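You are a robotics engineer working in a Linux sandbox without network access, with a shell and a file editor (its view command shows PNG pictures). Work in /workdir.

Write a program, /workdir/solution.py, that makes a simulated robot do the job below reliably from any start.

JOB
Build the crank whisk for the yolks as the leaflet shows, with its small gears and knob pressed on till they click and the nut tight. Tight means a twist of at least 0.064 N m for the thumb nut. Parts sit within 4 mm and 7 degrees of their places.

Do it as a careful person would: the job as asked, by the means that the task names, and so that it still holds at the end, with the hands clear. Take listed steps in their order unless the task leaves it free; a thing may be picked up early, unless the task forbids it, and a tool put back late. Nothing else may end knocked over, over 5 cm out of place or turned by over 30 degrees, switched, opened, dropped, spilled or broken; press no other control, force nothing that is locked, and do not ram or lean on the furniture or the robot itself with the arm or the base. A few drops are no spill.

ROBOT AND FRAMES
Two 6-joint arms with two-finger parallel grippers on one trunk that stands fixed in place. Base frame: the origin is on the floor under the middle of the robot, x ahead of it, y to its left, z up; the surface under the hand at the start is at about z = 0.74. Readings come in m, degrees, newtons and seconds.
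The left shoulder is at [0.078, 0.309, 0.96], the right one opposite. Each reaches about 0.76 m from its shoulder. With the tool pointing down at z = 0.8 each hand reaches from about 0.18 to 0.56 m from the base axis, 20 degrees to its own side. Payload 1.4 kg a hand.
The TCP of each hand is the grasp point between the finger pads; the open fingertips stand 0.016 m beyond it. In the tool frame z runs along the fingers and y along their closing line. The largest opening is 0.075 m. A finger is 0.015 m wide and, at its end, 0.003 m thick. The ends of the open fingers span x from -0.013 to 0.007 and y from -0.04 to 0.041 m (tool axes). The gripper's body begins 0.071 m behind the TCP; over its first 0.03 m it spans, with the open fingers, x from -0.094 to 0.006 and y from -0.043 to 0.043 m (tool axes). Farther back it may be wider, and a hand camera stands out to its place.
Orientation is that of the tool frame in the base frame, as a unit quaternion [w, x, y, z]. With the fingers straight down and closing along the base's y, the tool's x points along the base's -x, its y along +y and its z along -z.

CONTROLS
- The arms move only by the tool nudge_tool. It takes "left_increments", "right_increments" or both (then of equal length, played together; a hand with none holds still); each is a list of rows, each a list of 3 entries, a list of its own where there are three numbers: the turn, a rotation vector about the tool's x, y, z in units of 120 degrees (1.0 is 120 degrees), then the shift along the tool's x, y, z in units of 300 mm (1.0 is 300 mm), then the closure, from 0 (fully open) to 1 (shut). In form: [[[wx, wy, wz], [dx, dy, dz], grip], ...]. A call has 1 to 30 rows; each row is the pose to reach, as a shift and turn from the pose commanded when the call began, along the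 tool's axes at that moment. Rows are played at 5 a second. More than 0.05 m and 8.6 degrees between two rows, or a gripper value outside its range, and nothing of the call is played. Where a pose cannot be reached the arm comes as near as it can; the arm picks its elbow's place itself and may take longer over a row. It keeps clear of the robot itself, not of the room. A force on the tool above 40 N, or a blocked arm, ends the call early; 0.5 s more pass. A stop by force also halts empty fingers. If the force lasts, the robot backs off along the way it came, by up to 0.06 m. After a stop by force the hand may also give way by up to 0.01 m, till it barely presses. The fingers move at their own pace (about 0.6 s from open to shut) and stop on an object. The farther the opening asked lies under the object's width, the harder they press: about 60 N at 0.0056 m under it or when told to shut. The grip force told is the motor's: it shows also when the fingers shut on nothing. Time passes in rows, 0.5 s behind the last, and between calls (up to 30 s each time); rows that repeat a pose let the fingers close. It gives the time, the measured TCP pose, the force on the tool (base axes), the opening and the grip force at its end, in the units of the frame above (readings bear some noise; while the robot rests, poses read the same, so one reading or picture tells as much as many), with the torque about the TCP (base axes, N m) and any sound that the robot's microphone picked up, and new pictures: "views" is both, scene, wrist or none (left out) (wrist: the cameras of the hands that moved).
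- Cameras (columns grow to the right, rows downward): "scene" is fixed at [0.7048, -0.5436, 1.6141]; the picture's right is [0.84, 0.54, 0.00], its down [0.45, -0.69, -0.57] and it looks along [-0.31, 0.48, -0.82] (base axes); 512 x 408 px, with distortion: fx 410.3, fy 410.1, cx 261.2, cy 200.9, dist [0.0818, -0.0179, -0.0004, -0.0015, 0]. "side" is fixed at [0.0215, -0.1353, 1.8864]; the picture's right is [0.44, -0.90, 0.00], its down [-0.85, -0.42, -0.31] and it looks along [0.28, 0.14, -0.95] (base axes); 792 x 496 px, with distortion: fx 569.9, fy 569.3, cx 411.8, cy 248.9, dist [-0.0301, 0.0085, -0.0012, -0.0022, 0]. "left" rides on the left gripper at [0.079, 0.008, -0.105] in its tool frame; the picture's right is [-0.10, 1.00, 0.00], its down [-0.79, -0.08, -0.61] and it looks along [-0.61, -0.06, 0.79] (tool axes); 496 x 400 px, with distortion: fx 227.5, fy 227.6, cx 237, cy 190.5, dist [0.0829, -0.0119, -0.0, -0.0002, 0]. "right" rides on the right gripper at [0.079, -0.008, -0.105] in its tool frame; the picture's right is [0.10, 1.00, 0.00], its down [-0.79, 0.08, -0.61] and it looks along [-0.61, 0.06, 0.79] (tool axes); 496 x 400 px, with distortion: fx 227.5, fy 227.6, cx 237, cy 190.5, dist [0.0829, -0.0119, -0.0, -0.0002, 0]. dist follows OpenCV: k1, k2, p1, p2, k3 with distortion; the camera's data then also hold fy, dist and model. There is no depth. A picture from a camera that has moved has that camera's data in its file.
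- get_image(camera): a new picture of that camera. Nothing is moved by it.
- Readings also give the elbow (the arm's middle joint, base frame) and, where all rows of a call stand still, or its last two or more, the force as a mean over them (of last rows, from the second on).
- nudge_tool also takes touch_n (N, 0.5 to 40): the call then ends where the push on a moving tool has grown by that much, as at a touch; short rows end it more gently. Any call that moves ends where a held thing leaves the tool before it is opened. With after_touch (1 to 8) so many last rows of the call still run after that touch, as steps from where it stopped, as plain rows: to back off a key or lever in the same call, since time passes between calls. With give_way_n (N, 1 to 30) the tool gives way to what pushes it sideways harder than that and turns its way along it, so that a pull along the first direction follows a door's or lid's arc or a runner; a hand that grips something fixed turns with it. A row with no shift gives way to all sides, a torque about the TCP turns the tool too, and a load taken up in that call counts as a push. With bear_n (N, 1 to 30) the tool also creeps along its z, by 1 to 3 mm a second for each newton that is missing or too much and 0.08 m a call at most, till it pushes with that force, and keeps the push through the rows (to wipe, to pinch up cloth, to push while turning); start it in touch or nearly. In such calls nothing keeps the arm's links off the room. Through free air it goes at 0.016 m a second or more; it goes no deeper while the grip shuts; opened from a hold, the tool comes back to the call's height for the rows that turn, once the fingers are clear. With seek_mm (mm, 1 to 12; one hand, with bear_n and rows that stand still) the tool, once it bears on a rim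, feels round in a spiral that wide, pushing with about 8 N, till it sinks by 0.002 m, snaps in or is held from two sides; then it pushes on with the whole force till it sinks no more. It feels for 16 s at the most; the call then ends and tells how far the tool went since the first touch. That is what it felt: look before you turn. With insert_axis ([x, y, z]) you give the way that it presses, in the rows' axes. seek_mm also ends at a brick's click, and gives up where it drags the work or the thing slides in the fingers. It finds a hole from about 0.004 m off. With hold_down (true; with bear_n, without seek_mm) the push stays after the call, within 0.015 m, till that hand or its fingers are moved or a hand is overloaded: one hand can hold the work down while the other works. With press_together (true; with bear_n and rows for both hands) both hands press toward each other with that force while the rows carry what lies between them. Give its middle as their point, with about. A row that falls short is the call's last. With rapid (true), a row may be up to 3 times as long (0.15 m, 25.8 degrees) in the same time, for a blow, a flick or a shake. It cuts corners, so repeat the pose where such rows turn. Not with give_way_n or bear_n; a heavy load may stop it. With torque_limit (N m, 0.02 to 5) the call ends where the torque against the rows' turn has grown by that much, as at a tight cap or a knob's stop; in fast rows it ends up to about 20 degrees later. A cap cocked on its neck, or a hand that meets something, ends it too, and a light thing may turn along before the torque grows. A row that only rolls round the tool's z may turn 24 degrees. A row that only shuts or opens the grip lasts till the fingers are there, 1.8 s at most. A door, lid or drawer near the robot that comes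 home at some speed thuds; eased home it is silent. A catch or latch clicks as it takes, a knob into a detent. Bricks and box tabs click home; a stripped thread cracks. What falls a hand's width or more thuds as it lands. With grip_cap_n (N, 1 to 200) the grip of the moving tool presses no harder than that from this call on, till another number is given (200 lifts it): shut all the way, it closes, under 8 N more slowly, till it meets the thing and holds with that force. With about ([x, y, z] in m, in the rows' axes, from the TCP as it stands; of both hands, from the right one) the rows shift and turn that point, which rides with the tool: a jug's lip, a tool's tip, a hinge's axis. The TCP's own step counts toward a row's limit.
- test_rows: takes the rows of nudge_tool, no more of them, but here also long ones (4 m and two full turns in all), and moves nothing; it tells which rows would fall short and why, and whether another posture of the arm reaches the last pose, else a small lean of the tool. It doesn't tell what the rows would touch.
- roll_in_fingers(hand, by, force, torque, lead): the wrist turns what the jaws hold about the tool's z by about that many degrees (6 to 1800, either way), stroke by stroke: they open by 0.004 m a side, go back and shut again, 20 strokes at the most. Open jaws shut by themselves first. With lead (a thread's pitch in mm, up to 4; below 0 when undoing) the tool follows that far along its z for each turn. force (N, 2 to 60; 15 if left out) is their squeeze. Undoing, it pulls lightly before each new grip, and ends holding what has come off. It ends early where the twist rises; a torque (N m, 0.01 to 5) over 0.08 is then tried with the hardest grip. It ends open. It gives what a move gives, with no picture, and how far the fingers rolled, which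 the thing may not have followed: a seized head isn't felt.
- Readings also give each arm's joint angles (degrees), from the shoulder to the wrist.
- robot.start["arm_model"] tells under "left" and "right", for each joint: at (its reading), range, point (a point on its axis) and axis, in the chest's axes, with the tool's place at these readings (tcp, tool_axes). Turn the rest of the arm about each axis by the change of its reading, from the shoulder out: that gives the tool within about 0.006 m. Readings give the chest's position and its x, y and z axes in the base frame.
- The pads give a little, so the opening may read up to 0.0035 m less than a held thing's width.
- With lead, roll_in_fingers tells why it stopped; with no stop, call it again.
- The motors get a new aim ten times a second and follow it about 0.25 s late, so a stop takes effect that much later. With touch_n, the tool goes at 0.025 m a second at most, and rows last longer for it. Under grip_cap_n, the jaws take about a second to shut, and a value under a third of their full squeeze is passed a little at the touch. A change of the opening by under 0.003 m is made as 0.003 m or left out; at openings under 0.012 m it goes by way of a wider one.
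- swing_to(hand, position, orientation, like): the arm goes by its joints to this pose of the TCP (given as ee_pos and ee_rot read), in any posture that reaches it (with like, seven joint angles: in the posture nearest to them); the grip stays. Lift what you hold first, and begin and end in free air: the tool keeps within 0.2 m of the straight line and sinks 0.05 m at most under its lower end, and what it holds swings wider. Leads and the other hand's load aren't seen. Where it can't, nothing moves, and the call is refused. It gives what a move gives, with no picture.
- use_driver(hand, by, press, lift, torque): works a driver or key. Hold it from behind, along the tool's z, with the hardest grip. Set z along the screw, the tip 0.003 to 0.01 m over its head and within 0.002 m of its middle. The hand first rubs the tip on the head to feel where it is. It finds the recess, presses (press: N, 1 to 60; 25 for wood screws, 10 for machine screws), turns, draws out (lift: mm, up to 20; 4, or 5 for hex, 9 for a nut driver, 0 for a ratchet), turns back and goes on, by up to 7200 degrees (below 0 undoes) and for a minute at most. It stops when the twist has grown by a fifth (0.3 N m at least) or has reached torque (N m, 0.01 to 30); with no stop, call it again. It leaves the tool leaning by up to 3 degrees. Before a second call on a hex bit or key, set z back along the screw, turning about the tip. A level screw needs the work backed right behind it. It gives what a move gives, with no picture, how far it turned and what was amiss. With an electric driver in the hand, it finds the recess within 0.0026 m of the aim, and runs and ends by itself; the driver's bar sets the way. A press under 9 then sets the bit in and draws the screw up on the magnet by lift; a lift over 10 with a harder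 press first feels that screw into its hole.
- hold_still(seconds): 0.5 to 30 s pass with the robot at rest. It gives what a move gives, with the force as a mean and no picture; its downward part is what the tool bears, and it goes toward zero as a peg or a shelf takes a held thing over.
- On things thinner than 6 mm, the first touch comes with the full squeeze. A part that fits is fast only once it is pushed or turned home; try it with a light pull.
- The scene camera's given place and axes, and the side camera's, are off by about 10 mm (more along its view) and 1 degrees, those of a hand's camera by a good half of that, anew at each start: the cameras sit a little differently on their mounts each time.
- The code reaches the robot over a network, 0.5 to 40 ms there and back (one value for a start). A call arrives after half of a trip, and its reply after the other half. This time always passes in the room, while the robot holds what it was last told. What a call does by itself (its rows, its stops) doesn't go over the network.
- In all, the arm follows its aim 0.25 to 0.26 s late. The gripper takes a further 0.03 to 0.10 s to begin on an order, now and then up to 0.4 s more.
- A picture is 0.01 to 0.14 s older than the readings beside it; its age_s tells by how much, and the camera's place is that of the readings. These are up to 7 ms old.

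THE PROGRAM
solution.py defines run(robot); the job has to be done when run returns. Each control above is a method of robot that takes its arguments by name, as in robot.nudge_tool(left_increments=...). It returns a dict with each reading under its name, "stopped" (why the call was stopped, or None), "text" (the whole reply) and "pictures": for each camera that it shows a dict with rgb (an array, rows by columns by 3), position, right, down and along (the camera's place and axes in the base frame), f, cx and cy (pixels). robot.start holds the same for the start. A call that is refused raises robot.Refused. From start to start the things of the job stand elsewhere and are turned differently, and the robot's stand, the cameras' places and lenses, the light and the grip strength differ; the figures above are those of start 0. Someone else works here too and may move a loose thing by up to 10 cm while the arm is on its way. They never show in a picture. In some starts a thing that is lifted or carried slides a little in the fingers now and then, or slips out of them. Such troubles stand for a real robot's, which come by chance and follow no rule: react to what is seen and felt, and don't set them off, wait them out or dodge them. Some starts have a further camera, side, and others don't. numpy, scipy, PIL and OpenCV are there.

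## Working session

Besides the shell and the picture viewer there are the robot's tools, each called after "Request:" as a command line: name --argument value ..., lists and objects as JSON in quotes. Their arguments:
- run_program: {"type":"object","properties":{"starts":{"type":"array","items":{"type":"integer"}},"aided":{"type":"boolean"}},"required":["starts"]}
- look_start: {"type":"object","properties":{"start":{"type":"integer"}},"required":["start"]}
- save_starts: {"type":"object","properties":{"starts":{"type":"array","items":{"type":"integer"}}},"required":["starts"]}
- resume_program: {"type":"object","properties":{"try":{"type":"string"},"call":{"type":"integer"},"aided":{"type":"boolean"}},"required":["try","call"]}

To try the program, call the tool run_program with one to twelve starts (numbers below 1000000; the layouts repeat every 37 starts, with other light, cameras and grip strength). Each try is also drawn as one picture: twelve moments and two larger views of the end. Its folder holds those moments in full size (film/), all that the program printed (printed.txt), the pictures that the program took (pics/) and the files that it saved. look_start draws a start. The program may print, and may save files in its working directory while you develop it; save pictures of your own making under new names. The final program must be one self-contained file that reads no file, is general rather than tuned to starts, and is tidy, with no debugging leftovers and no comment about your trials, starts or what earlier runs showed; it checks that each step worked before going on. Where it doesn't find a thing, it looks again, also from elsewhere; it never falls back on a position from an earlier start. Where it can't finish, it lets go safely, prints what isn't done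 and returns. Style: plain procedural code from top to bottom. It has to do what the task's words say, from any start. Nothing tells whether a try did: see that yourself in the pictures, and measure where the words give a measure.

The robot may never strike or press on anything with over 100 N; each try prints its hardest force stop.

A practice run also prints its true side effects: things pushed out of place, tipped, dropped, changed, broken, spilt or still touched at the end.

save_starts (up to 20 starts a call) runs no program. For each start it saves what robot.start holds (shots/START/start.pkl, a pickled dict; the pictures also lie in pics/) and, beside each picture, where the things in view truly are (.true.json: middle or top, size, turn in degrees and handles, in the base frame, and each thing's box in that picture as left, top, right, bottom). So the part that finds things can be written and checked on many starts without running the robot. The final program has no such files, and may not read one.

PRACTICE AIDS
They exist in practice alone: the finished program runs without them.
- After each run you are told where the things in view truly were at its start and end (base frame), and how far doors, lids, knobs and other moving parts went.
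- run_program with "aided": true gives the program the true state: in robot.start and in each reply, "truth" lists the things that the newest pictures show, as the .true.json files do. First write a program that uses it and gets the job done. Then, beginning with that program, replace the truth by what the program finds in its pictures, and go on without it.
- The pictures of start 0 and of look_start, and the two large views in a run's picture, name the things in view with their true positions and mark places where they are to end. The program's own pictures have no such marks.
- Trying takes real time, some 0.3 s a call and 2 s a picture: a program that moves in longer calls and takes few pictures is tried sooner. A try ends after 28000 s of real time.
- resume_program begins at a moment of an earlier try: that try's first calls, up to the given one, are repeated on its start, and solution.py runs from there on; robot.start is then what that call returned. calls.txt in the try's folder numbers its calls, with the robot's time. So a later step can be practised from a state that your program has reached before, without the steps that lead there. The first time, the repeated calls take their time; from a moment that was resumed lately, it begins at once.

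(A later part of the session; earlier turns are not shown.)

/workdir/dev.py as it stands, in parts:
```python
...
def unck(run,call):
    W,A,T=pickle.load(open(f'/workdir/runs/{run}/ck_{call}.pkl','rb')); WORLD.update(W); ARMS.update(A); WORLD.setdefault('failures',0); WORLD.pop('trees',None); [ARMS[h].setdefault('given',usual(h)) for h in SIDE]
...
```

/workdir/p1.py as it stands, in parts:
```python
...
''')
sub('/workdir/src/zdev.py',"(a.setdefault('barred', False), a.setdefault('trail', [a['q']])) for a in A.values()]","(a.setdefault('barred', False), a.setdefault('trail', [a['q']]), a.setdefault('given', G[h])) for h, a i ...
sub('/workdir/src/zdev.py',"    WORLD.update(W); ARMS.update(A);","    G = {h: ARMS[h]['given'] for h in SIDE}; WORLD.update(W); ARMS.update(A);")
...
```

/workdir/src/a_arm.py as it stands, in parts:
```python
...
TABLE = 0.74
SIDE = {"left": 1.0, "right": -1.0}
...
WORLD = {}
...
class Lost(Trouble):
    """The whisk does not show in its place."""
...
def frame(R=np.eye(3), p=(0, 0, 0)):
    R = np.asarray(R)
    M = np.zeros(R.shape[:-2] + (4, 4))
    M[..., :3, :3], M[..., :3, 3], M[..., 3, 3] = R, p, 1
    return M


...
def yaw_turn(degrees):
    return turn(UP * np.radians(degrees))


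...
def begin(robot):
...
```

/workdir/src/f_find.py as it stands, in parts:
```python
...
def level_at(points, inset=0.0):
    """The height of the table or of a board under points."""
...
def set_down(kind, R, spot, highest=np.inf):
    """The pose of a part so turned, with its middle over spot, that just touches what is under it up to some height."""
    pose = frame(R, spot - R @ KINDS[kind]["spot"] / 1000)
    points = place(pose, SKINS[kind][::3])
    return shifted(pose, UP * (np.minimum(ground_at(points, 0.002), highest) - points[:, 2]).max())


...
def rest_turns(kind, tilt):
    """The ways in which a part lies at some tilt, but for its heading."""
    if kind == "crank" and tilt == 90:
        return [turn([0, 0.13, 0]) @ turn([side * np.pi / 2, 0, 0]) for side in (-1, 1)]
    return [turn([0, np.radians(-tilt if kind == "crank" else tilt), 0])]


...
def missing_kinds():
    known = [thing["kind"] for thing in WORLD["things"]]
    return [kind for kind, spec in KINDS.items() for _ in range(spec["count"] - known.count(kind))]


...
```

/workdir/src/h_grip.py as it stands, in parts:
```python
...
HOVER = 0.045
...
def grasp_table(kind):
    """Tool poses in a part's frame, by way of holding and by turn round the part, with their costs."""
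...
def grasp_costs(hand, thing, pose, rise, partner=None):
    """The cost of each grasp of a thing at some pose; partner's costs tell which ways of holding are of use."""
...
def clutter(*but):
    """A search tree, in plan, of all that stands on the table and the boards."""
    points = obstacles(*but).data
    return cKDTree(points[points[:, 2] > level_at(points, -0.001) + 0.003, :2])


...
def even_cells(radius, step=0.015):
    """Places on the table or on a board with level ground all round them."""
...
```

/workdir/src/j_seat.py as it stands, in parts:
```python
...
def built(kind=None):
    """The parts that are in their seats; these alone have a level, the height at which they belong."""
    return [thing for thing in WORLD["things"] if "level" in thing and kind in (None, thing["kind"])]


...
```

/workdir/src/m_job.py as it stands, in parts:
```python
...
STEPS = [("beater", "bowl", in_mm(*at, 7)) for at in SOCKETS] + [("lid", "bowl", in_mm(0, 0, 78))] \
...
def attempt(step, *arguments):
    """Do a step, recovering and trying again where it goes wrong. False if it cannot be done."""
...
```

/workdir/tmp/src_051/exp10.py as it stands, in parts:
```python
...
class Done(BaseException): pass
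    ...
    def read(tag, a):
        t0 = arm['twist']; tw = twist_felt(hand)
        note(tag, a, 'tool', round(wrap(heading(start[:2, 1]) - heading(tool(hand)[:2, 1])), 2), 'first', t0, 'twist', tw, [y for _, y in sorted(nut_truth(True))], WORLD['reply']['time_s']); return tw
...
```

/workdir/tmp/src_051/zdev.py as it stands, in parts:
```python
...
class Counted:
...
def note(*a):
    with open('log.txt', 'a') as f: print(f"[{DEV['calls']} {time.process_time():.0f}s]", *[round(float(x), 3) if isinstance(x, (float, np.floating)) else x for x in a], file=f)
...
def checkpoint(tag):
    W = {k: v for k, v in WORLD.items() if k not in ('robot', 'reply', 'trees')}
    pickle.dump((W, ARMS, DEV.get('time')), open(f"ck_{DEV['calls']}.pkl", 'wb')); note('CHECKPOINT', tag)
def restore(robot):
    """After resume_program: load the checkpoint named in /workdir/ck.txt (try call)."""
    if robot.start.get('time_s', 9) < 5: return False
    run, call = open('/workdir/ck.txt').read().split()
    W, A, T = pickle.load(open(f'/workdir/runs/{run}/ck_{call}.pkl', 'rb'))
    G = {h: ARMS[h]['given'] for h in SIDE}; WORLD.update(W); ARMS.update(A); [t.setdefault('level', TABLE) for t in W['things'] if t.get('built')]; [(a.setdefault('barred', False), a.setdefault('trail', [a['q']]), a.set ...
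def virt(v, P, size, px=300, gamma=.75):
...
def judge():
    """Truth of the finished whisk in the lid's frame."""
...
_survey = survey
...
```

```bash
cd /workdir && cat src/j_seat.py
```

```text
def in_mm(x, y, z, yaw=0.0):
    return frame(yaw_turn(yaw), np.array([x, y, z]) / 1000)


def built(kind=None):
    """The parts that are in their seats; these alone have a level, the height at which they belong."""
    return [thing for thing in WORLD["things"] if "level" in thing and kind in (None, thing["kind"])]


def move_whisk(base, pose):
    """Note that one part of the whisk stands in a new pose, and with it all that it bears or holds fast."""
    change = pose @ inverse(base["pose"])
    for thing in {"crank": [base] + built("knob"), "cover": [base]}.get(base["kind"], built()):
        thing["pose"] = pose if thing is base else change @ thing["pose"]


def align_views(solids, pose, views, doubt, covers):
    """Correct each camera's place, which may be some mm off, by where it shows a thing."""
    shifts = []  #dev
    for view in views:
        seen = apparent_pose(solids, pose, view, doubt, 0.7 * doubt, covers)
        view["camera"] = pose @ inverse(seen) @ view["camera"]
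        shifts.append((1000 * (seen - pose)[:3, 3]).round(1).tolist())  #dev
    return shifts  #dev


def base_shapes(base):
    """The shapes by which the bowl or the lid is told, and those that may hide them."""
    casings = [kind for kind in CASINGS if built(kind) and base["kind"] == "lid"]
    covers = [cover for cover in covers_near(base["pose"][:3, 3], base) if not any(cover[0] is SHAPES[kind] for kind in casings)]
    return sum((CASINGS[kind] for kind in casings), SHAPES[base["kind"]]), covers


def sight_base(base, views):
    """Fit a part of the whisk anew, and correct each camera's place by it. Returns how well it shows."""
    if base["kind"] == "crank":
        return sight_crank(views) if sight_base(built("lid")[0], views) > 0.4 else 0.0
    solids, covers = base_shapes(base)
    before = base["pose"]  #dev
    upright = frame(yaw_turn(heading(base["pose"][:2, 0])), np.r_[base["pose"][:2, 3], base["level"]])
    spread = [2.5, 2.5, 0.05, 0.02, 0.02, 3]
    pose = track_pose(solids, upright, views, spread, covers)
    if base["kind"] == "lid":
        others = [pose @ frame(yaw_turn(yaw)) for yaw in np.r_[-24:-4:3, 6:25:3]]
        other = fit_pose(solids, search_pose(solids, others, views, shift_grid(0.001, 0.001), 1.0, covers)[0][1],
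                         views, spread, covers)
        if support(solids, other, views, covers) > 1.05 * support(solids, pose, views, covers):
            pose = other
    move_whisk(base, pose)
    shifts = (  #dev
    align_views(solids, base["pose"], views, 1.2, covers)
    )  #dev
    note("  base", base["kind"], support(solids, base["pose"], views, covers) / KINDS[base["kind"]]["support"], (twist_between(before, base["pose"]) * np.r_[[1000] * 3, [57.3] * 3])[[0, 1, 5]], shifts)  #dev
    return support(solids, base["pose"], views, covers) / KINDS[base["kind"]]["support"]


def sight_part(thing, base):
    """Fit a part on the whisk anew in close pictures. False if it does not show there."""
    kind, solids, views = thing["kind"], SHAPES[thing["kind"]], close_views(thing, 35)
    sight_base(base, views)
    covers = covers_near(thing["pose"][:3, 3], thing)
    pose = hunt_pose(solids, thing["pose"], views, [1, 1, 1.5, 2, 2, 3], covers)
    pose = fit_pose(solids, pose, views, [2, 2, 2, 2, 2, 5], covers, (3, 2, 1.5))
    note("sight", kind, shown(kind, pose, views, covers), 1000 * (inverse(base["pose"]) @ pose)[:3, 3])  #dev
    snap("check " + kind, views, [(kind, pose), (base["kind"], base["pose"])])  #dev
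    if shown(kind, pose, views, covers) < 0.5:
        return False
    thing["pose"] = pose
    return True


def sight_crank(views):
    """Fit the crank anew, however far it has turned on the lid's post. Returns how well it shows."""
    crank, solids = built("crank")[0], SHAPES["crank"]
    post, own = built("lid")[0]["pose"] @ in_mm(*POST, 51.5), frame(crank["pose"][:3, :3])
    covers = covers_near(post[:3, 3], crank)
    spread, start = [0.6, 0.6, 0.3, 0.8, 0.8, 2.5], shifted(own, post[:3, 3])
    pose = track_pose(solids, start, views, spread, covers)
    if shown("crank", pose, views, covers) < 0.85:
        covers = [cover for cover in covers if cover[0] is not SHAPES["knob"] or not built("knob")]
        poses = [shifted(frame(yaw_turn(yaw)) @ own, post[:3, 3]) for yaw in range(0, 360, 3)]
        others = [track_pose(solids, other, views, spread, covers)
                  for _, other in search_pose(solids, poses, views, np.zeros((1, 3)), 1.0, covers)[:3]]
        pose = max([pose] + others, key=lambda option: support(solids, option, views, covers) * (1.1 if option is pose else 1))
    move_whisk(crank, pose)
    shifts = (  #dev
    align_views(solids, pose, views, 1.2, covers)
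    )  #dev
    note("  base crank", np.array([shown("crank", pose, [v], covers) for v in views]), Rotation.from_matrix((inverse(post) @ pose)[:3, :3]).as_euler("ZYX", degrees=True), shifts)  #dev
    return shown("crank", pose, views, covers)


def swung_holds(solids, hold, views, covers):
    """The likeliest holds if a part has swung far about the line between the pads."""
    poses = frame(turn(np.radians(np.arange(-78, 79, 3))[:, None] * (0, 1, 0)), 0.01 * UP) @ shifted(hold, -0.01 * UP)
    slides = shift_grid(0.008, 0.002)[:, [0, 2, 1]]
    return [pose for _, pose in search_pose(solids, poses, views, slides, 1.0, covers)[:4]]


def fit_hold(hand, views, doubt):
    """Fit how a hand holds its part; doubt is how many mm it may have slid. Returns how well it shows."""
    arm, back = ARMS[hand], inverse(tool(hand))
    kind, fits = arm["held"]["kind"], []
    solids = SHAPES[kind]
    covers = [(shape, back @ pose) for shape, pose in covers_near(tool(hand)[:3, 3], arm["held"])]
    for view in views:
        edge_field(view)
    views = [dict(view, camera=back @ view["camera"]) for view in views]
    swung = swung_holds(solids, arm["hold"], views, covers) if doubt > 3 else []
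    for hold, off in [(arm["hold"], doubt)] + [(pose, 2) for pose in swung]:
        for _ in range(2 if off > 1 else 0):
            hold = hunt_pose(solids, hold, views, [off, 0.6, off, 1.5, 2 * off, 1.5], covers, 0.01 * UP)
            if KINDS[kind]["repeat"] < 360:
                hold = search_pose(solids, hold @ frame(spins(kind)), views, np.zeros((1, 3)), 0.0)[0][1]
        hold = track_pose(solids, hold, views, [1.5, 1.2, 1.5, 2, 3, 2], covers, 0.01 * UP)
        fits.append((shown(kind, hold, views, covers) * (0.85 if fits else 1), hold))
    score, hold = max(fits, key=lambda fit: fit[0])
    note("  hold", kind, score, twist_between(arm["hold"], hold) * np.r_[[1000] * 3, [57.3] * 3], np.array([f[0] for f in fits]))  #dev
    arm["hold"], arm["held"]["pose"] = hold, tool(hand) @ hold
    return score


def seat_goal(hand, base, seat):
    """The tool pose that brings the held part home; a round part keeps its present turn."""
    arm = ARMS[hand]
    pose = base["pose"] @ seat
    if HANDLING[arm["held"]["kind"]]["round"]:
        pose = pose @ frame(yaw_turn(heading((inverse(pose) @ tool(hand) @ arm["hold"])[:2, 0])))
    return pose @ inverse(arm["hold"])


def seat_error(thing, base, seat):
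    """How far a part is from its seat: aside and above in mm, tilted and turned in degrees."""
    M = inverse(base["pose"] @ seat) @ thing["pose"]
    turned = 0.0 if HANDLING[thing["kind"]]["round"] else heading(M[:2, 0])
    return np.array([1000 * np.linalg.norm(M[:2, 3]), 1000 * M[2, 3], angle_between(M[:3, 2], UP), turned])


def sight_seat(hand, base, doubt):
    """Measure the whisk and the held part with both cameras. Returns how well each shows."""
    arm, watcher = ARMS[hand], OTHER[hand]
    thing = arm["held"]
    if not still_held(hand):
        raise Trouble(f"the {thing['kind']} has slipped out of the fingers")
    thing["pose"] = tool(hand) @ arm["hold"]
    distance = np.linalg.norm((tool(hand) - tool(watcher) @ camera_mount(watcher))[:3, 3])
    views = [look_past(hand), look_past(watcher, distance + 0.012)]
    scores = sight_base(base, views), fit_hold(hand, views, doubt)
    snap("seat " + thing["kind"], views, [(thing["kind"], thing["pose"]), (base["kind"], base["pose"])], thing["pose"][:3, 3] + UP * 0.005, 0.16 if thing["kind"] in ("lid", "cover") else 0.09)  #dev
    return scores


def find_footing(main, views):
    """Fit the whisk at any height and tilt, and note whether it now stands on the table, on a board or on its edge."""
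    bowl, pose, (solids, covers) = built("bowl")[0], main["pose"], base_shapes(main)
    for spread in (5, 3, 2):
        pose = track_pose(solids, pose, views, [spread, spread, spread, 2.5, 2.5, 3], covers)
    move_whisk(main, pose)
    foot = bowl["pose"][:3, 3]
    on_edge, by_edge = (np.ptp(level_at(foot + shift_grid(radius, 0.004))) > 0 for radius in (0.054, 0.072))
    tilted = by_edge and angle_between(pose[:3, 2], UP) > 2.5
    rise = (TABLE if tilted else level_at(foot[None])[0]) - bowl["level"]
    for thing in built():
        thing["level"] += rise
    bowl["askew"] = on_edge or tilted
    note("footing", foot, angle_between(pose[:3, 2], UP), on_edge, by_edge, rise, support(solids, pose, views, covers))  #dev
    snap("footing", views, [(main["kind"], pose)])  #dev


def find_whisk():
    """Search the table for the whisk where it no longer shows in its place. Returns how far it has moved."""
    main = (built("lid") or built("bowl"))[0]
    kind, spot = main["kind"], spot_of(main["kind"], main["pose"])
    cells = table_cells(0.03)
    views = sweep(cells[np.linalg.norm((cells - spot)[:, :2], axis=1) < 0.18] * (1, 1, 0) + spot * UP)
    views = sorted(views, key=lambda view: np.linalg.norm(view["camera"][:3, 3] - spot))
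    poses = [shifted(frame(yaw_turn(yaw), main["pose"][:3, 3]), d) for d in shift_grid(0.1, 0.04)
             for yaw in heading(main["pose"][:2, 0]) + np.arange(-40, 41, 10)]
    ranked = search_pose(SHAPES[kind], poses, views[:4], shift_grid(0.03, 0.004), 2.0)
    poses = [hunt_pose(SHAPES[kind], pose, views, [3, 3, 0.5, 0.3, 0.3, 8]) for _, pose in ranked[:5]] + [main["pose"]]
    move_whisk(main, max(poses, key=lambda pose: support(SHAPES[kind], pose, views)))
    note("find whisk", 1000 * (spot_of(kind, main["pose"]) - spot))  #dev
    views = close_views(main)
    find_footing(main, views)
    if not built("bowl")[0]["askew"]:
        sight_base(main, views)
    return np.linalg.norm(spot_of(kind, main["pose"]) - spot)


def search_whisk(kind):
    """Look for a missing part on the whisk's deck and on the way into its seat, and add it to the known things."""
    main = (built("lid") or built("bowl"))[0]
    views = close_views(main, 70) + close_views(main, 50)
    sight_base(main, views)
    middle, covers = deck()[0], covers_near(deck()[0])
    fits = [locate(kind, views, middle + d, 0.025, rests_of(kind), covers) for d in shift_grid(0.035, 0.035)]
    wanted, base, seat = WORLD["step"]
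    for height in (0, 0.5, 1) if kind == wanted else ():
        pose = shifted(base["pose"] @ seat, UP * height * HANDLING[kind]["entry"] / 1000)
        for _ in range(2):
            pose = hunt_pose(SHAPES[kind], pose, views, [2, 2, 3, 3, 3, 8], covers)
            if KINDS[kind]["repeat"] < 360:
                pose = search_pose(SHAPES[kind], pose @ frame(spins(kind)), views, shift_grid(0.001, 0.001), 0.0, covers)[0][1]
        pose = fit_pose(SHAPES[kind], pose, views, [2, 2, 2, 3, 3, 5], covers, (3, 2, 1.5))
        fits.append((trust(kind, pose, views, covers), pose))
    things = [dict(kind=kind, pose=pose, trust=score * 0.8 ** doubts_of(kind, pose)) for score, pose in fits]
    things = [thing for thing in things if all(overlap(thing, twin) < 0.5 for twin in built(kind))]
    note("search whisk", kind, np.array([f[0] for f in fits]), len(things))  #dev
    for thing in sorted(things, key=lambda entry: -entry["trust"])[:1]:
        snap("deck " + kind, views, [(kind, thing["pose"])])  #dev
        if thing["trust"] > 0.7:
            WORLD["things"].append(thing)
            if kind == wanted and (np.abs(seat_error(thing, base, seat)) < (3.5, 3, 7, 25)).all():
                thing.update(level=base["level"] + seat[2, 3], seat=seat)
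                WORLD["clicked"] = False


def watch(hand, goal, seat_pose):
    """Bring the other hand's camera to see the held part enter its seat, from the side."""
    arm = ARMS[hand]
    thing, spec = arm["held"], HANDLING[arm["held"]["kind"]]
    near = shifted(goal, UP * (spec["entry"] + 4) / 1000)
    points = skin_points(thing["kind"], near @ arm["hold"], 80)
    points = np.r_[points[np.argsort(points[:, 2])[:50]], [seat_pose[:3, 3] + UP * spec["entry"] / 1000] * 15]
    beside = [joints_for(hand, pose) for pose in (near, goal, shifted(goal, UP * (spec["rise"] / 1000 + 0.02)))]
    distance = 0.14 + 0.45 * np.ptp(SKINS[thing["kind"]], axis=0).max()
    peer([OTHER[hand]], points, distance, 30, near @ camera_mount(hand), thing, beside)


def hover_over(hand, base, seat):
    """Carry the held part to high over its seat and measure both. Returns the tool pose that brings it home."""
    arm = ARMS[hand]
    kind, hold = arm["held"]["kind"], arm["hold"]
    rise = HANDLING[kind]["rise"] / 1000
    goal = carry_goal(hand, base["pose"] @ seat, rise)[1]
    go_to(hand, shifted(goal, UP * rise))
    watch(hand, goal, base["pose"] @ seat)
    base_shown, part_shown = sight_seat(hand, base, 2.5)
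    if part_shown < (0.95 if kind == "beater" else 0.7):
        arm["hold"] = hold
        base_shown, part_shown = sight_seat(hand, base, 6)
    if part_shown < 0.5:
        raise Trouble(f"the {kind} does not sit right in the fingers")
    if base_shown < (0.7 if base["kind"] == "crank" else 0.4):
        raise Lost("the whisk is not where it was")
    return seat_goal(hand, base, seat)


def line_up(hand, base, seat):
    """Bring the held part to just over its seat, with the other hand's camera watching."""
    arm = ARMS[hand]
    kind = arm["held"]["kind"]
    rise, entry = HANDLING[kind]["rise"] / 1000, HANDLING[kind]["entry"] / 1000 + 0.004
    for last in (False, True):
        goal = hover_over(hand, base, seat)
        postures = joints_for(hand, np.array([goal, shifted(goal, UP * entry)]))
        note("  room", joint_margin(postures), 1000 * hand_room(goal[None], hand_balls(arm["gap"]), obstacles()), carry_goal(hand, base["pose"] @ seat, rise)[0])  #dev
        if joint_margin(postures).min() > 0.5 and hand_room(goal[None], hand_balls(arm["gap"]), obstacles())[0] > -0.0025:
            break
        if last or carry_goal(hand, base["pose"] @ seat, rise)[0] > 30:
            raise Trouble(f"the {kind} cannot be brought home as it is held")
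    if arms_apart(hand, postures).min() < 0.005:
        watch(hand, goal, base["pose"] @ seat)
    settle(hand, shifted(goal, UP * rise), 0.0015)
    if not lower(hand, goal, np.arange(entry, rise, 0.025)[::-1]):
        raise Trouble(f"something is in the way of the {kind}")


def aim(hand, base, seat):
    """Hold the part exactly over its seat, by sight."""
    arm = ARMS[hand]
    entry = UP * (HANDLING[arm["held"]["kind"]]["entry"] + 4) / 1000
    for _ in range(3):
        goal = shifted(seat_goal(hand, base, seat), entry)
        settle(hand, goal, 0.001)
        meant = goal @ arm["hold"], base["pose"]
        sight_seat(hand, base, 1)
        change = twist_between(meant[0], goal @ arm["hold"]) - twist_between(meant[1], base["pose"])
        note("  change", change * np.r_[[1000] * 3, [57.3] * 3])  #dev
        if np.linalg.norm(change[:2]) < 0.001 and np.linalg.norm(change[3:5]) < 0.02:
            break
    settle(hand, shifted(seat_goal(hand, base, seat), entry))
```

```bash
cd /workdir && sed -n '825,835p' runs/051_start307/calls.txt | cut -c1-200; echo; sed -n '1034,1044p' runs/051_start309/calls.txt | cut -c1-200; cat runs/051_start307/printed.txt | cut -c1-250 | head -30; cat runs/051_start309/printed.txt | cut -c1-250| head -30; cat src/exp15.py; cat dev.py | head -60; grep -n "def begin" -A22 src/a_arm.py
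```

```text
825 1070.2 s nudge_tool
826 1070.2 s test_rows
827 1071.5 s nudge_tool
828 1071.6 s test_rows
829 1073.3 s nudge_tool
830 1073.3 s test_rows
831 1074.7 s nudge_tool
832 1074.7 s test_rows
833 1076.0 s nudge_tool
834 1076.1 s test_rows
835 1077.4 s nudge_tool

1034 1276.5 s nudge_tool
1035 1276.5 s test_rows
1036 1278.4 s nudge_tool
1037 1279.1 s nudge_tool
1038 1279.2 s test_rows
1039 1281.4 s nudge_tool
1040 1281.4 s get_image
1041 1281.4 s test_rows
1042 1284.9 s nudge_tool
1043 1284.9 s get_image
1044 1285.0 s test_rows
At 366 s, trying again: the left arm was stopped on its way: stopped in row 7 (left hand): the held thing left the tool; the commanded pose is now the measured one
At 854 s, trying again: the whisk is not where it was
At 1004 s, trying again: the small gear does not go into its seat
At 1164 s, trying again: the small gear does not go into its seat
At 1702 s, trying again: the drive gear does not go into its seat
At 1929 s, trying again: the drive gear does not go into its seat
At 2150 s, trying again: the drive gear does not go into its seat
At 2390 s, trying again: the drive gear does not go into its seat
At 2591 s, trying again: the drive gear does not go into its seat
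At 2812 s, trying again: the drive gear does not go into its seat
At 3032 s, trying again: the drive gear does not go into its seat
At 3265 s, trying again: the drive gear does not go into its seat
At 3473 s, trying again: the drive gear does not go into its seat
At 3670 s, trying again: the drive gear does not go into its seat
At 3892 s, trying again: the drive gear does not go into its seat
Not done: the right arm was stopped on its way: stopped in row 16 (right hand): the held thing left the tool; the commanded pose is now the measured one
Not done: not fitted: drive gear, cover, crank, nut, knob
At 1047 s, trying again: the cover is not in the fingers
At 1276 s, trying again: the left arm was stopped on its way: stopped in row 4 (left hand): the held thing left the tool; the commanded pose is now the measured one
At 2300 s, trying again: no crank is to be seen
At 2886 s, trying again: no crank is to be seen
At 3098 s, trying again: no crank is to be seen
At 3137 s, trying again: no crank is to be seen
At 3139 s, trying again: no crank is to be seen
At 3140 s, trying again: no crank is to be seen
At 3142 s, trying again: no crank is to be seen
At 3143 s, trying again: no crank is to be seen
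At 3145 s, trying again: no crank is to be seen
At 3146 s, trying again: no crank is to be seen
Not done: no crank is to be seen
Not done: not fitted: crank, nut, knob
def run(robot):
    robot = Counted(robot)
    begin(robot); restore(robot)
    h='right'; arm=ARMS[h]; lid=built('lid')[0]; seat=in_mm(*POST,73.5)
    goal=shifted(seat_goal(h,lid,seat),UP*0.0105)
    def show(tag,g):
        r=WORLD['reply']
        note(tag,'err',1000*(tool(h)-g)[:3,3],'q',np.degrees(arm['q']),'aim-q',np.degrees(arm['aim']-arm['q']),'sag',np.degrees(arm['sag']),'F',r[h+'_force'], r[h+'_joint angles'])
    show('begin',goal)
    for k in range(4):
        move(h,goal); show('move',goal)
    for k in range(2):
        look(h); show('look',goal)
    for k in range(14):
        move(h,goal); show('move',goal)
        look(h); show('   look',goal)
import glob,pickle,time,sys,os
for _f in sorted(glob.glob('/workdir/src/[a-y]_*.py')): exec(compile(open(_f).read(),_f,'exec'))
np.set_printoptions(precision=2,suppress=True,linewidth=170)
WORLD.update(floor=TABLE,random=np.random.default_rng(0),things=[],doubted=[],failures=0,sweeps=0)
def note(*a): pass
def snap(*a,**k): pass
def usual(h): return frame(Rotation.from_euler('ZYZ',[-174.4*SIDE[h],37.727,-90.035],degrees=True).as_matrix(),(0.0792,0.0077*SIDE[h],-0.10477))
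def reset():
    for h in SIDE: ARMS[h]=dict(errors=ERROR_MEAN.copy(),held=None,given=usual(h))
reset()
def bgr(im): return cv2.cvtColor(im,cv2.COLOR_RGB2BGR)
def tile(ims,cols,path='/workdir/tmp/a.png'):
    H=max(i.shape[0] for i in ims); W=max(i.shape[1] for i in ims); rows=(len(ims)+cols-1)//cols
    M=np.zeros((rows*H,cols*W,3),np.uint8)
    for k,i in enumerate(ims): M[k//cols*H:k//cols*H+i.shape[0],k%cols*W:k%cols*W+i.shape[1]]=i if i.ndim==3 else i[...,None]
    cv2.imwrite(path,bgr(M))
def show_err(h):
    e=ARMS[h]['errors']; sc=np.r_[[1000]*3,[57.3]*9,[1000]*3,[57.3]*7,1]; at=0 if h=='left' else 23
    print(h,e*sc); print('  +-',np.sqrt(np.diag(WORLD['doubt']))[at:at+23]*sc)
def virt(v,P,size,px=300,gamma=.75):
    """upright virtual pinhole view centred on P"""
    eye=v['camera'][:3,3]; d=unit(P-eye); r=unit(np.cross(d,UP)); dn=np.cross(d,r); a=(np.arange(px)-px/2+.5)*size/px
    uv=project(v,P+a[None,:,None]*r+a[:,None,None]*dn).astype(np.float32)
    im=cv2.remap(v['rgb'],uv,None,cv2.INTER_CUBIC); im=(255*(im/255)**gamma).astype(np.uint8)
    def to(Q):
        X=np.asarray(Q)-eye; X=X/(X@d)[...,None]*np.linalg.norm(P-eye); return np.stack([X@r,X@dn],-1)*px/size+px/2-.5
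    return im,to
def overlay(v,solids,pose,size,px=300,covers=(),centre=None,label=''):
    P,_=part_edges(solids,pose,v,covers); c=(P.min(0)+P.max(0))/2 if centre is None else centre
    im,to=virt(v,c,size,px)
    for p in to(P): cv2.circle(im,tuple(np.round(p*8).astype(int)),6,(255,0,255),-1,cv2.LINE_AA,3)
    cv2.putText(im,label,(3,12),0,.4,(255,255,0)); return im
def load(name):
    D=pickle.load(open(name,'rb')); V,tr,E=D[:3]; reset()
    for h in SIDE: ARMS[h]['errors']=E[h][0] if isinstance(E[h],tuple) else E[h]; ARMS[h]['mount']=None
    for v in V: v['clear']=clear_area(v); v.setdefault('tag','survey')
    return V,tr
import gzip
def unsnap(f):
    V,items,things,table,tr=pickle.load(gzip.open(f))
    for v in V: v['rgb']=cv2.imdecode(v['rgb'],1); v['clear']=v['clear'].astype(np.float32)
    WORLD.update(things=things,table=table,doubted=[],failures=0); [t.setdefault('level',t['pose'][2,3]) for t in things if t.get('built')]; return V,items,tr
def true_pose(kind,tr):
    name,off={'bowl':('beating bowl',(0,0,.044)),'lid':('gear lid',(-.0267,0,.0393)),'crank':('crank arm',(.025,0,.01))}[kind]
    T=[t for t in tr if t['name']==name]
    if not T: return None
    R=yaw_turn(T[0]['yaw']); return frame(R,np.array(T[0]['centre'])-R@off)
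def unck(run,call):
    W,A,T=pickle.load(open(f'/workdir/runs/{run}/ck_{call}.pkl','rb')); WORLD.update(W); ARMS.update(A); WORLD.setdefault('failures',0); WORLD.pop('trees',None); [ARMS[h].setdefault('given',usual(h)) for h in SIDE]
def on_level(view, pixels, z):
    d, eye = rays(view, pixels), view["camera"][:3, 3]
    return eye + d * (z - eye[2]) / np.minimum(d[..., 2:], -1e-3)


def rays(view, pixels):
    """Directions in the base frame of the rays through pixels."""
    lens = view["lens"]
    seen = (np.asarray(pixels, float) - (lens["cx"], lens["cy"])) / (lens["f"], lens["fy"])
    xy, (k1, k2) = seen, lens["dist"][:2]
    for _ in range(8):
247:def begin(robot):
248-    WORLD.update(robot=robot, reply=robot.start, things=[], doubted=[], undone=[], sweeps=0, floor=TABLE,
249-                 table=(0.3, -0.35, 0.55), random=np.random.default_rng(0))
250-    for hand in SIDE:
251-        ARMS[hand] = dict(given=given_mount(hand, robot.start), errors=ERROR_MEAN.copy())
252-        q = read_joints(hand, robot.start)
253-        ARMS[hand].update(q=q, aim=q.copy(), play=np.zeros(6), sag=np.zeros(6), grip=0.0, held=None, barred=False, trail=[q])
254-        take_readings(robot.start, hand)
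255-
256-
257-def grip_for(gap):
258-    return float(np.clip(1 - gap / 0.075, 0, 1))
259-
260-
261-def rows_for(hand, aims, grips):
262-    steps = inverse(forward(hand, ARMS[hand]["aim"])) @ forward(hand, aims)
263-    return {hand + "_increments": [[(np.degrees(turn_vector(D[:3, :3])) / 120).tolist(), (D[:3, 3] / 0.3).tolist(), float(g)]
264-                                   for D, g in zip(steps, grips)]}
265-
266-
267-def play_rows(hand, aims, grips, **options):
268-    """Send motor aims as the rows of one call. The arm halts before a row that it cannot reach, and is then barred."""
269-    arm, robot, aims = ARMS[hand], WORLD["robot"], np.array(aims)
```

```bash
cd /workdir && cat src/e_space.py; ls runs/051_start309/pics | tail -5; ls runs/051_start309/pics | wc -l
```

```text
def finger_balls():
    """Balls that fill a finger: x, outward from the pad, z and radius."""
    z, back, thick = FINGER_SECTIONS[::-1].T
    balls, at = [], 0.0144
    while at > -0.06:
        r = np.interp(at, z, thick) / 2
        first = np.interp(at, z, back) + min(r, 0.001)
        balls += [(x, r, at, r) for x in np.linspace(first, 0.0065 - r, 2 + int((0.0065 - r - first) / max(1.5 * r, 0.003)))]
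        at -= max(1.3 * r, 0.003)
    return np.array(balls + [(-0.088, y, -0.062, 0.008) for y in (0.006, 0.018)])


FINGER_BALLS = finger_balls()
HAND_BALLS = np.array([(x, y, -78, 16) for x in (-78, -55, -32, -9) for y in (-44, -22, 0, 22, 44)]
                      + [(-44, 0, z, 35) for z in (-105, -135, -166)]
                      + [(x, 0, -122, 10) for x in (0, 15, 30, 45, 60)]
                      + [(86 + 0.79 * a, y, 0.61 * a - 114, 14) for a in (-11, 0, 11) for y in (-17, 0, 17)]) / 1000
# Balls along the links: the joint that carries each, its place in the upright arm, and its radius.
ARM_BALLS = [(1, (0.08, 0, z), 0.05) for z in (1.03, 1.1, 1.17, 1.224)] \
    + [(2, (x, 0, 1.284), 0.045) for x in (0.08, 0.125, 0.175, 0.225, 0.275, 0.325)] \
    + [(3, (0.33, 0, 1.24), 0.048), (3, (0.389, 0, 1.214), 0.048)]
BULK_BALLS = np.array([(-6, 0, -5, 30), (-25, 0, -40, 52), (-44, 0, -75, 68), (-44, 0, -125, 42), (-44, 0, -166, 42),
                       (30, 0, -122, 28), (86, 0, -114, 36)]) / 1000
JOINT_REACH = np.array([0.4, 0.4, 0.35, 0.25, 0.2, 0.13])
PARK = np.radians([40, -20, 15, -17, 0, 40])
# Beyond this angle of the elbow, what is learnt about an arm's sag holds nowhere else.
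STRETCHED = np.radians(-50)


def mirrored(hand, q):
    side = SIDE[hand]
    return q * (side, 1, 1, 1, side, side)


def hand_balls(gap):
    fingers = [FINGER_BALLS * (1, side, 1, 1) + (0, side * gap / 2, 0, 0) for side in (-1, 1)]
    return np.concatenate(fingers + [HAND_BALLS])


def arm_balls(hand, q):
    """Centres of the links' balls for a stack of postures, and their radii."""
    links = link_frames(hand, q)
    centres = [links[j][..., :3, :3] @ at + links[j][..., :3, 3] for j, at, _ in ARM_BALLS]
    return np.stack(centres, -2), np.array([r for _, _, r in ARM_BALLS])


def bulk_balls(hand, q):
    """A few large balls round a whole arm and what it holds."""
    arm, balls = ARMS[hand], BULK_BALLS
    if arm["held"] is not None:
        points = skin_points(arm["held"]["kind"], arm["hold"], 30)
        balls = np.r_[balls, np.c_[points, np.full(len(points), 0.008)]]
    centres, radii = arm_balls(hand, q)
    M = forward(hand, q)
    ends = balls[:, :3] @ np.swapaxes(M[..., :3, :3], -1, -2) + M[..., None, :3, 3]
    return np.concatenate([centres, ends], -2), np.r_[radii, balls[:, 3]]


def obstacles(*but):
    """A search tree of the surfaces of all known things but these and the held ones."""
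    but = [id(thing) for thing in but + tuple(arm["held"] for arm in ARMS.values())]
    things = [thing for thing in WORLD["things"] if id(thing) not in but]
    key = b"".join(thing["pose"].tobytes() for thing in things)
    trees = WORLD.setdefault("trees", {})
    if key not in trees:
        if len(trees) > 5:
            trees.clear()
        points = [place(thing["pose"], SKINS[thing["kind"]]) for thing in things]
        trees[key] = cKDTree(np.concatenate(points + [np.zeros((1, 3))]), balanced_tree=False, compact_nodes=False)
    return trees[key]


def ball_room(centres, radii, tree, most):
    """The least gap, up to most, between each set of balls and the table, the wall, its shelf and the things."""
    radii, z, wall = 1.15 * radii, centres[..., 2], WORLD["table"][2] - 0.015 - centres[..., 1]
    gaps = np.min([z - WORLD["floor"], wall, 1.32 + 0.6 * wall - z], 0) - radii
    least = np.minimum(gaps.min(-1), most)
    for low, high in ((0.015, 0.06), (0.005, 0.015), (-1, 0.005)):
        sets, group = np.flatnonzero(least > -0.001), (radii > low) & (radii <= high)
        if group.any() and len(sets):
            gaps = tree.query(centres[sets][:, group], distance_upper_bound=radii[group].max() + most)[0] - radii[group]
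            least[sets] = np.minimum(least[sets], gaps.min(-1))
    return least


def hand_room(poses, balls, tree, most=0.012):
    return ball_room(balls[:, :3] @ np.swapaxes(poses[:, :3, :3], 1, 2) + poses[:, None, :3, 3], balls[:, 3], tree, most)


def body_room(hand, q):
    """The gap between a hand and the robot's own stand and upper arm, or between the arm and the robot's mast,
    beyond what the robot keeps free itself."""
    M, balls = forward(hand, q), np.r_[HAND_BALLS, [(-0.006, y, -0.003, 0.019) for y in (-0.025, 0.025)]]
    centres = balls[:, :3] @ np.swapaxes(M[..., :3, :3], -1, -2) + M[..., None, :3, 3]
    links, radii = arm_balls(hand, q)
    stand = np.linalg.norm(np.maximum(np.abs(centres - (0, 0, 0.6)) - (0.165, 0.42, 0.25), 0), axis=-1) - 0.005
    upper = np.linalg.norm(centres[..., None, :] - links[..., None, :4, :], axis=-1).min(-1) - 0.07
    base = np.linalg.norm(centres - shoulder(hand) + 0.02 * UP, axis=-1) - 0.08
    both = np.concatenate([centres, links], -2)
    mast = np.hypot(both[..., 0] + 0.035, both[..., 1]) - 0.07 - 0.1 * (both[..., 2] > 1.38) - np.r_[balls[:, 3], radii]
    return np.minimum((np.min([stand, upper, base], 0) - balls[:, 3]).min(-1), mast.min(-1))


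def arms_apart(hand, q, other=None):
    """The gap between an arm in each of some postures and the other arm."""
    a, ra = bulk_balls(hand, q)
    b, rb = bulk_balls(OTHER[hand], ARMS[OTHER[hand]]["q"] if other is None else other)
    return (np.linalg.norm(a[..., None, :] - b, axis=-1) - ra[:, None] - rb).min((-1, -2))


def posture_room(hand, q, most=0.03, other=True):
    """The free room round an arm and what it holds, in each of some postures."""
    arm, tree = ARMS[hand], obstacles()
    balls = hand_balls(arm["gap"])
    if arm["held"] is not None:
        skin = SKINS[arm["held"]["kind"]]
        skin = place(arm["hold"], skin[::max(1, len(skin) // 250)])
        balls = np.r_[balls, np.c_[skin, np.zeros(len(skin))]]
    room = np.minimum(hand_room(true_tool(hand, q), balls, tree, most), ball_room(*arm_balls(hand, q), tree, most))
    room = np.where(body_room(hand, q) > 0, room, -1)
    return np.minimum(room, arms_apart(hand, q) - 0.005) if other else room


def joint_margin(q):
    """Degrees left to the nearest joint limit."""
    return np.degrees(np.minimum(q - JOINT_LOW, JOINT_HIGH - q).min(-1))


def rough_joints(hand, poses):
    """A quick guess at joints_for, for many poses."""
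    e = ARMS[hand]["errors"]
    R = turn(e[3:6])
    return backward(hand, inverse(frame(R, shoulder(hand) - R @ shoulder(hand) + e[:3])) @ poses) - e[6:12]


def route(hand, goal, count):
    """Postures that lead an arm to goal with room to spare, or None; count tells how many are tried at random.
    A load is kept over the table if it can be."""
    start = ARMS[hand]["q"]
    ends = np.array([start, goal])
    slack, tips = posture_room(hand, ends), forward(hand, ends)[:, :3, 3]
    random = WORLD["random"]
    raised = [q + np.radians([0, -lift, back, lift - back, 0, 0]) for q in (start, goal, (start + goal) / 2)
              for lift, back in ((6, 0), (14, 0), (14, 10), (28, 10), (40, 25))]
    scattered = start + (goal - start) * np.clip(random.uniform(-0.2, 1.2, (count, 1)), 0, 1)
    scattered += np.radians([0, -20, 0, 10, 0, 0] + random.normal(size=(count, 6)) * 18) * random.uniform(0.4, 1.3, (count, 1))
    nodes = np.clip(np.r_[raised, scattered, ARMS[hand]["trail"], [mirrored(hand, PARK)]], JOINT_LOW + 0.05, JOINT_HIGH - 0.05)
    nodes = np.r_[ends, nodes[posture_room(hand, nodes) > 0.015]]
    lengths = np.linalg.norm((nodes[:, None] - nodes[None]) * JOINT_REACH, axis=-1) + 0.03
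    if ARMS[hand]["held"] is not None:
        lengths += 0.4 * ~on_table(forward(hand, nodes)[:, :3, 3], 0.04)
    checked = set()
    for _ in range(400):
        total, before = dijkstra(lengths, indices=0, return_predecessors=True)
        if np.isinf(total[1]):
            return None
        path = [1]
        while path[-1]:
            path.append(before[path[-1]])
        for a, b in set(zip(path, path[1:])) - checked:
            q = np.linspace(nodes[a], nodes[b], 5 + int(np.linalg.norm((nodes[a] - nodes[b]) * JOINT_REACH) / 0.015))
            away = np.linalg.norm(forward(hand, q)[:, None, :3, 3] - tips, axis=-1)
            if (posture_room(hand, q) < np.minimum(0.028, (np.minimum(slack * 0.6, slack) - 0.001 + 0.2 * away).min(1))).any():
                lengths[a, b] = lengths[b, a] = np.inf
                break
            checked.add((a, b))
        else:
            return nodes[path[-2::-1]]
    return None


def park(hand):
    """Bring an arm up and aside. False if it finds no way."""
    goal = mirrored(hand, PARK)
    return np.abs(ARMS[hand]["q"] - goal).max() < 0.1 or any(travel(hand, goal, False) for _ in range(2))


def travel(hand, goal, make_way=True, **options):
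    """Bring an arm to a posture round all obstacles; the other arm makes way if it must. False if there is no way."""
    arm = ARMS[hand]
    way = route(hand, goal, 50) if arms_apart(hand, goal) > (0.05 if make_way else 0.01) else None
    if way is None and make_way and not park(OTHER[hand]) and park(hand):
        park(OTHER[hand])
    if way is None and arms_apart(hand, goal) > 0.01:
        way = route(hand, goal, 120)
    if way is None:
        return False
    arm["trail"] = np.r_[arm["trail"][-8:], [arm["q"]], way]
    if arm["q"][2] < STRETCHED or arm["barred"] or abs(arm["sag"][2]) > MOST_SAG / 2:
        arm["sag"] = np.zeros(6)
    reply = swing(hand, way, **options)
    if reply["stopped"]:
        raise Trouble(f"the {hand} arm was stopped on its way: {reply['stopped']}")
    miss = twist_between(forward(hand, arm["q"]), forward(hand, goal))
    if np.linalg.norm(miss[:3]) > 0.01 and not arm["barred"]:
        note("RESYNC", hand, 1000 * miss[:3], np.degrees(miss[3:]), np.degrees(arm["sag"]))  #dev
        relax(hand)
    return np.linalg.norm(miss[:3]) < 0.02 and np.linalg.norm(miss[3:]) < 0.07
960_right.png
984_right.json
984_right.png
985_left.json
985_left.png
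888
```

```bash
cd /workdir && cat > t101.py <<'E'
from dev import *
import dev,re
run=sys.argv[1]
ck=[int(re.match(r'\[(\d+)',l)[1]) for l in open(f'runs/{run}/log.txt') if 'CHECKPOINT before crank' in l][0]
unck(run,ck); WORLD['sweeps']=1
G,C=grasp_table('crank')
crank=[t for t in WORLD['things'] if t['kind']=='crank'][0]; lid=built('lid')[0]; print(lid['pose'][:3,3])
cells=even_cells(0.055); tree=clutter(crank); cells=cells[tree.query(cells[:,:2])[0]>0.08]
for want in [(0.378,-0.067),(0.3,0.3),(0.5,-0.2),(0.25,-0.1),(0.5,0.1)]:
  spot=cells[np.linalg.norm(cells[:,:2]-want,axis=1).argmin()]; print('spot',spot)
  for tilt in (90,177):
    for R in rest_turns('crank',tilt):
        out=[]
        for yaw in range(10,360,45):
            crank['pose']=set_down('crank',yaw_turn(yaw)@R,spot)
            out.append(min((grasp_costs(h,crank,crank['pose'],HOVER)+C).min() for h in SIDE))
        print('  ',tilt,np.array(out))
E
time python3 t101.py 050_start222
```

```text
[0.36 0.05 0.82]
spot [ 0.38 -0.16  0.75]
   90 [4.11 3.01 3.42 3.21 3.24 4.18 4.66 3.12]
   90 [3.28 4.14 4.6  3.47 4.19 3.02 3.09 3.37]
   177 [6.92 6.98 6.92 6.89 6.96 6.68 6.51 6.5 ]
spot [0.34 0.3  0.75]
   90 [3.72 3.96 4.   3.1  4.53 4.26 4.29 3.92]
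   90 [4.46 4.17 4.32 3.99 3.59 3.55 4.07 3.13]
   177 [6.94 6.61 6.68 7.58 7.03 6.92 6.97 7.02]
spot [ 0.48 -0.2   0.75]
   90 [3.09 3.07 3.12 3.08 3.62 4.88 5.05 4.86]
   90 [3.54 4.78 5.03 4.96 3.27 3.07 3.1  3.07]
   177 [6.93 6.91 6.95 7.38 7.41 7.13 6.56 6.57]
spot [ 0.3  -0.16  0.75]
   90 [3.03 4.69 4.54 3.86 3.22 3.91 4.28 4.42]
   90 [3.23 3.79 4.25 3.93 4.27 3.99 4.68 4.14]
   177 [7.93 7.09 6.91 6.92 7.1  7.04 6.48 6.49]
spot [0.51 0.1  0.74]
   90 [3.26 4.48  inf 3.94 3.54 5.59 5.43 4.67]
   90 [3.15 5.39 5.97 4.86 3.27 3.23 5.84 6.63]
   177 [ 7.18  6.94  7.03  7.52 10.77  7.    6.99  6.89]
real	0m33.613s
user	0m33.033s
sys	0m0.763s
```

```bash
cd /workdir && cat > src/exp16.py <<'E'


def run(robot):
    global find_room
    robot = Counted(robot); begin(robot)
    edge = robot.start['time_s'] < 1200
    tr = robot.get_image(camera='scene')['truth']; note([(t['name'], t['centre'], t['yaw'], t['tilt']) for t in tr])
    B = [t for t in tr if t['name'] == 'beating bowl'][0]
    plain = find_room
    def find_room(views):
        plain(views)
        at = np.array(B['centre']); at[2] = TABLE if edge else level_at(at[None])[0]
        bowl = dict(kind='bowl', pose=frame(yaw_turn(B['yaw']), at), level=at[2], askew=False, trust=2)
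        WORLD['things'].append(bowl)
        for kind, bearer, seat in STEPS[:3 if edge else 7]:
            base = built(bearer)[0]
            WORLD['things'].append(dict(kind=kind, pose=base['pose'] @ seat, level=base['level'] + seat[2, 3], seat=seat, trust=2))
    WORLD['failures'] = 0; WORLD['step'] = 'crank', None, None
    try:
        _survey(); checkpoint('survey')
    except Exception:
        note('CRASH', traceback.format_exc()); return
    note('missing', missing_kinds())
    if edge:
        first = [True]
        def step():
            if first:
                first.pop(); raise Lost('test')
        attempt(step); judge(); checkpoint('level')
        attempt(fit_part, *STEPS[3])
    else:
        attempt(fit_part, *STEPS[7])
    judge(); print(WORLD['undone'])
E
python3 - <<'E'
import re
s=open('/workdir/src/zdev.py').read()
s=s.replace("[t.setdefault('level', TABLE) for t in W['things'] if t.get('built')];","[t.setdefault('askew', False) for t in W['things'] if t['kind'] == 'bowl'];")
open('/workdir/src/zdev.py','w').write(s)
E
./build.sh src/zdev.py src/exp16.py; ls runs/051_start309/pics | sort -n | awk -F_ '$1>1030 && $1<1130' | grep png | tr '\n' ' '
```

```text
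3144 solution.py
1039_right.png 1040_left.png 1047_right.png 1050_left.png 1053_right.png 1056_right.png 1063_left.png 1095_left.png 1098_left.png 1101_left.png 1108_right.png 1111_right.png 1115_left.png 1118_left.png 1121_left.png 1124_left.png 1127_left.png 
```

Request:
resume_program --try "051_start307" --call 829 --aided true

```text
start 307: the program crashed; ended at 1073 s after 0 calls; force stops 0; side effects: none; picture: runs/052_start307/film.png
truly, at the start (base frame, m): beating bowl middle [0.445, 0.106, 0.784], turned -88.0 degrees; wire beater middle [0.342, 0.281, 0.756], turned 109.0 degrees; wire beater middle [0.409, 0.508, 0.756], turned 26.0 degrees; gear lid middle [0.583, 0.463, 0.789], turned 157.0 degrees; drive gear middle [0.569, -0.284, 0.776], turned -157.0 degrees; gear cover middle [0.59, -0.127, 0.767], turned 90.0 degrees; crank arm middle [0.286, 0.157, 0.75], turned -149.0 degrees; small gear middle [0.301, 0.078, 0.748], turned 119.0 degrees; small gear middle [0.384, -0.224, 0.758], turned -35.0 degrees; thumb nut middle [0.309, -0.179, 0.747], turned 35.0 degrees; crank knob middle [0.446, -0.105, 0.762], turned -175.0 degrees; beater board middle [0.503, 0.377, 0.753], turned -84.0 degrees; gear board middle [0.487, -0.149, 0.745], turned -101.0 degrees
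truly, at the end (base frame, m): beating bowl middle [0.461, 0.058, 0.789], turned 173.0 degrees; wire beater middle [0.443, 0.077, 0.8], turned 159.0 degrees; wire beater middle [0.485, 0.073, 0.799], turned -137.0 degrees; gear lid middle [0.49, 0.062, 0.861], turned 176.0 degrees; drive gear middle [0.569, -0.284, 0.776], turned -157.0 degrees; gear cover middle [0.59, -0.127, 0.767], turned 90.0 degrees; crank arm middle [0.286, 0.157, 0.75], turned -149.0 degrees; small gear middle [0.399, 0.198, 0.748], turned -52.0 degrees; small gear middle [0.384, -0.224, 0.758], turned -35.0 degrees; thumb nut middle [0.309, -0.179, 0.747], turned 35.0 degrees; crank knob middle [0.445, -0.109, 0.762], turned -111.0 degrees; beater board middle [0.503, 0.377, 0.753], turned -84.0 degrees; gear board middle [0.487, -0.149, 0.745], turned -101.0 degrees; whisk leaflet middle [0.811, 0.095, 0.873], turned -87.0 degrees
Traceback (most recent call last):
  File "solution.py", line 3116, in run
    robot = Counted(robot); begin(robot)
                            ~~~~~^^^^^^^
  File "solution.py", line 251, in begin
    ARMS[hand] = dict(given=given_mount(hand, robot.start), errors=ERROR_MEAN.copy())
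                            ~~~~~~~~~~~^^^^^^^^^^^^^^^^^^^
  File "solution.py", line 218, in given_mount
    change = twist_between(usual, inverse(read_pose(hand, reply)) @ camera_frame(reply["pictures"][hand]))
                                                                                 ~~~~~~~~~~~~~~~~~^^^^^^
KeyError: 'left'
```

Request:
resume_program --try "051_start309" --call 1039 --aided true

```text
start 309: the program crashed; ended at 1281 s after 0 calls; force stops 0; side effects: none; picture: runs/053_start309/film.png
truly, at the start (base frame, m): beating bowl middle [0.381, 0.185, 0.784], turned -84.0 degrees; wire beater middle [0.268, 0.399, 0.756], turned 53.0 degrees; wire beater middle [0.468, 0.346, 0.765], turned -172.0 degrees; gear lid middle [0.544, 0.52, 0.789], turned 97.0 degrees; drive gear middle [0.541, -0.185, 0.776], turned -113.0 degrees; gear cover middle [0.493, -0.045, 0.767], turned -90.0 degrees; crank arm middle [0.382, -0.044, 0.76], turned 107.0 degrees; small gear middle [0.342, 0.074, 0.748], turned -140.0 degrees; small gear middle [0.488, -0.272, 0.748], turned -55.0 degrees; thumb nut middle [0.44, -0.257, 0.747], turned 111.0 degrees; crank knob middle [0.313, -0.179, 0.762], turned -78.0 degrees; gear board middle [0.418, -0.1, 0.745], turned -90.0 degrees; beater board middle [0.443, 0.461, 0.753], turned -89.0 degrees
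truly, at the end (base frame, m): beating bowl middle [0.381, 0.185, 0.784], turned -84.0 degrees; wire beater middle [0.363, 0.204, 0.796], turned 107.0 degrees; wire beater middle [0.367, 0.162, 0.796], turned 15.0 degrees; gear lid middle [0.378, 0.211, 0.857], turned -85.0 degrees; drive gear middle [0.405, 0.187, 0.859], turned -96.0 degrees; gear cover middle [0.381, 0.184, 0.85], turned -86.0 degrees; crank arm middle [0.378, -0.067, 0.762], turned 113.0 degrees; small gear middle [0.367, 0.162, 0.842], turned -136.0 degrees; small gear middle [0.363, 0.205, 0.842], turned -69.0 degrees; thumb nut middle [0.44, -0.257, 0.747], turned 111.0 degrees; crank knob middle [0.318, -0.179, 0.762], turned -14.0 degrees; gear board middle [0.418, -0.1, 0.745], turned -90.0 degrees; whisk leaflet middle [0.767, 0.152, 0.873], turned -94.0 degrees; beater board middle [0.443, 0.461, 0.753], turned -89.0 degrees
Traceback (most recent call last):
  File "solution.py", line 3116, in run
    robot = Counted(robot); begin(robot)
                            ~~~~~^^^^^^^
  File "solution.py", line 251, in begin
    ARMS[hand] = dict(given=given_mount(hand, robot.start), errors=ERROR_MEAN.copy())
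                            ~~~~~~~~~~~^^^^^^^^^^^^^^^^^^^
  File "solution.py", line 218, in given_mount
    change = twist_between(usual, inverse(read_pose(hand, reply)) @ camera_frame(reply["pictures"][hand]))
                                                                                 ~~~~~~~~~~~~~~~~~^^^^^^
KeyError: 'left'
```

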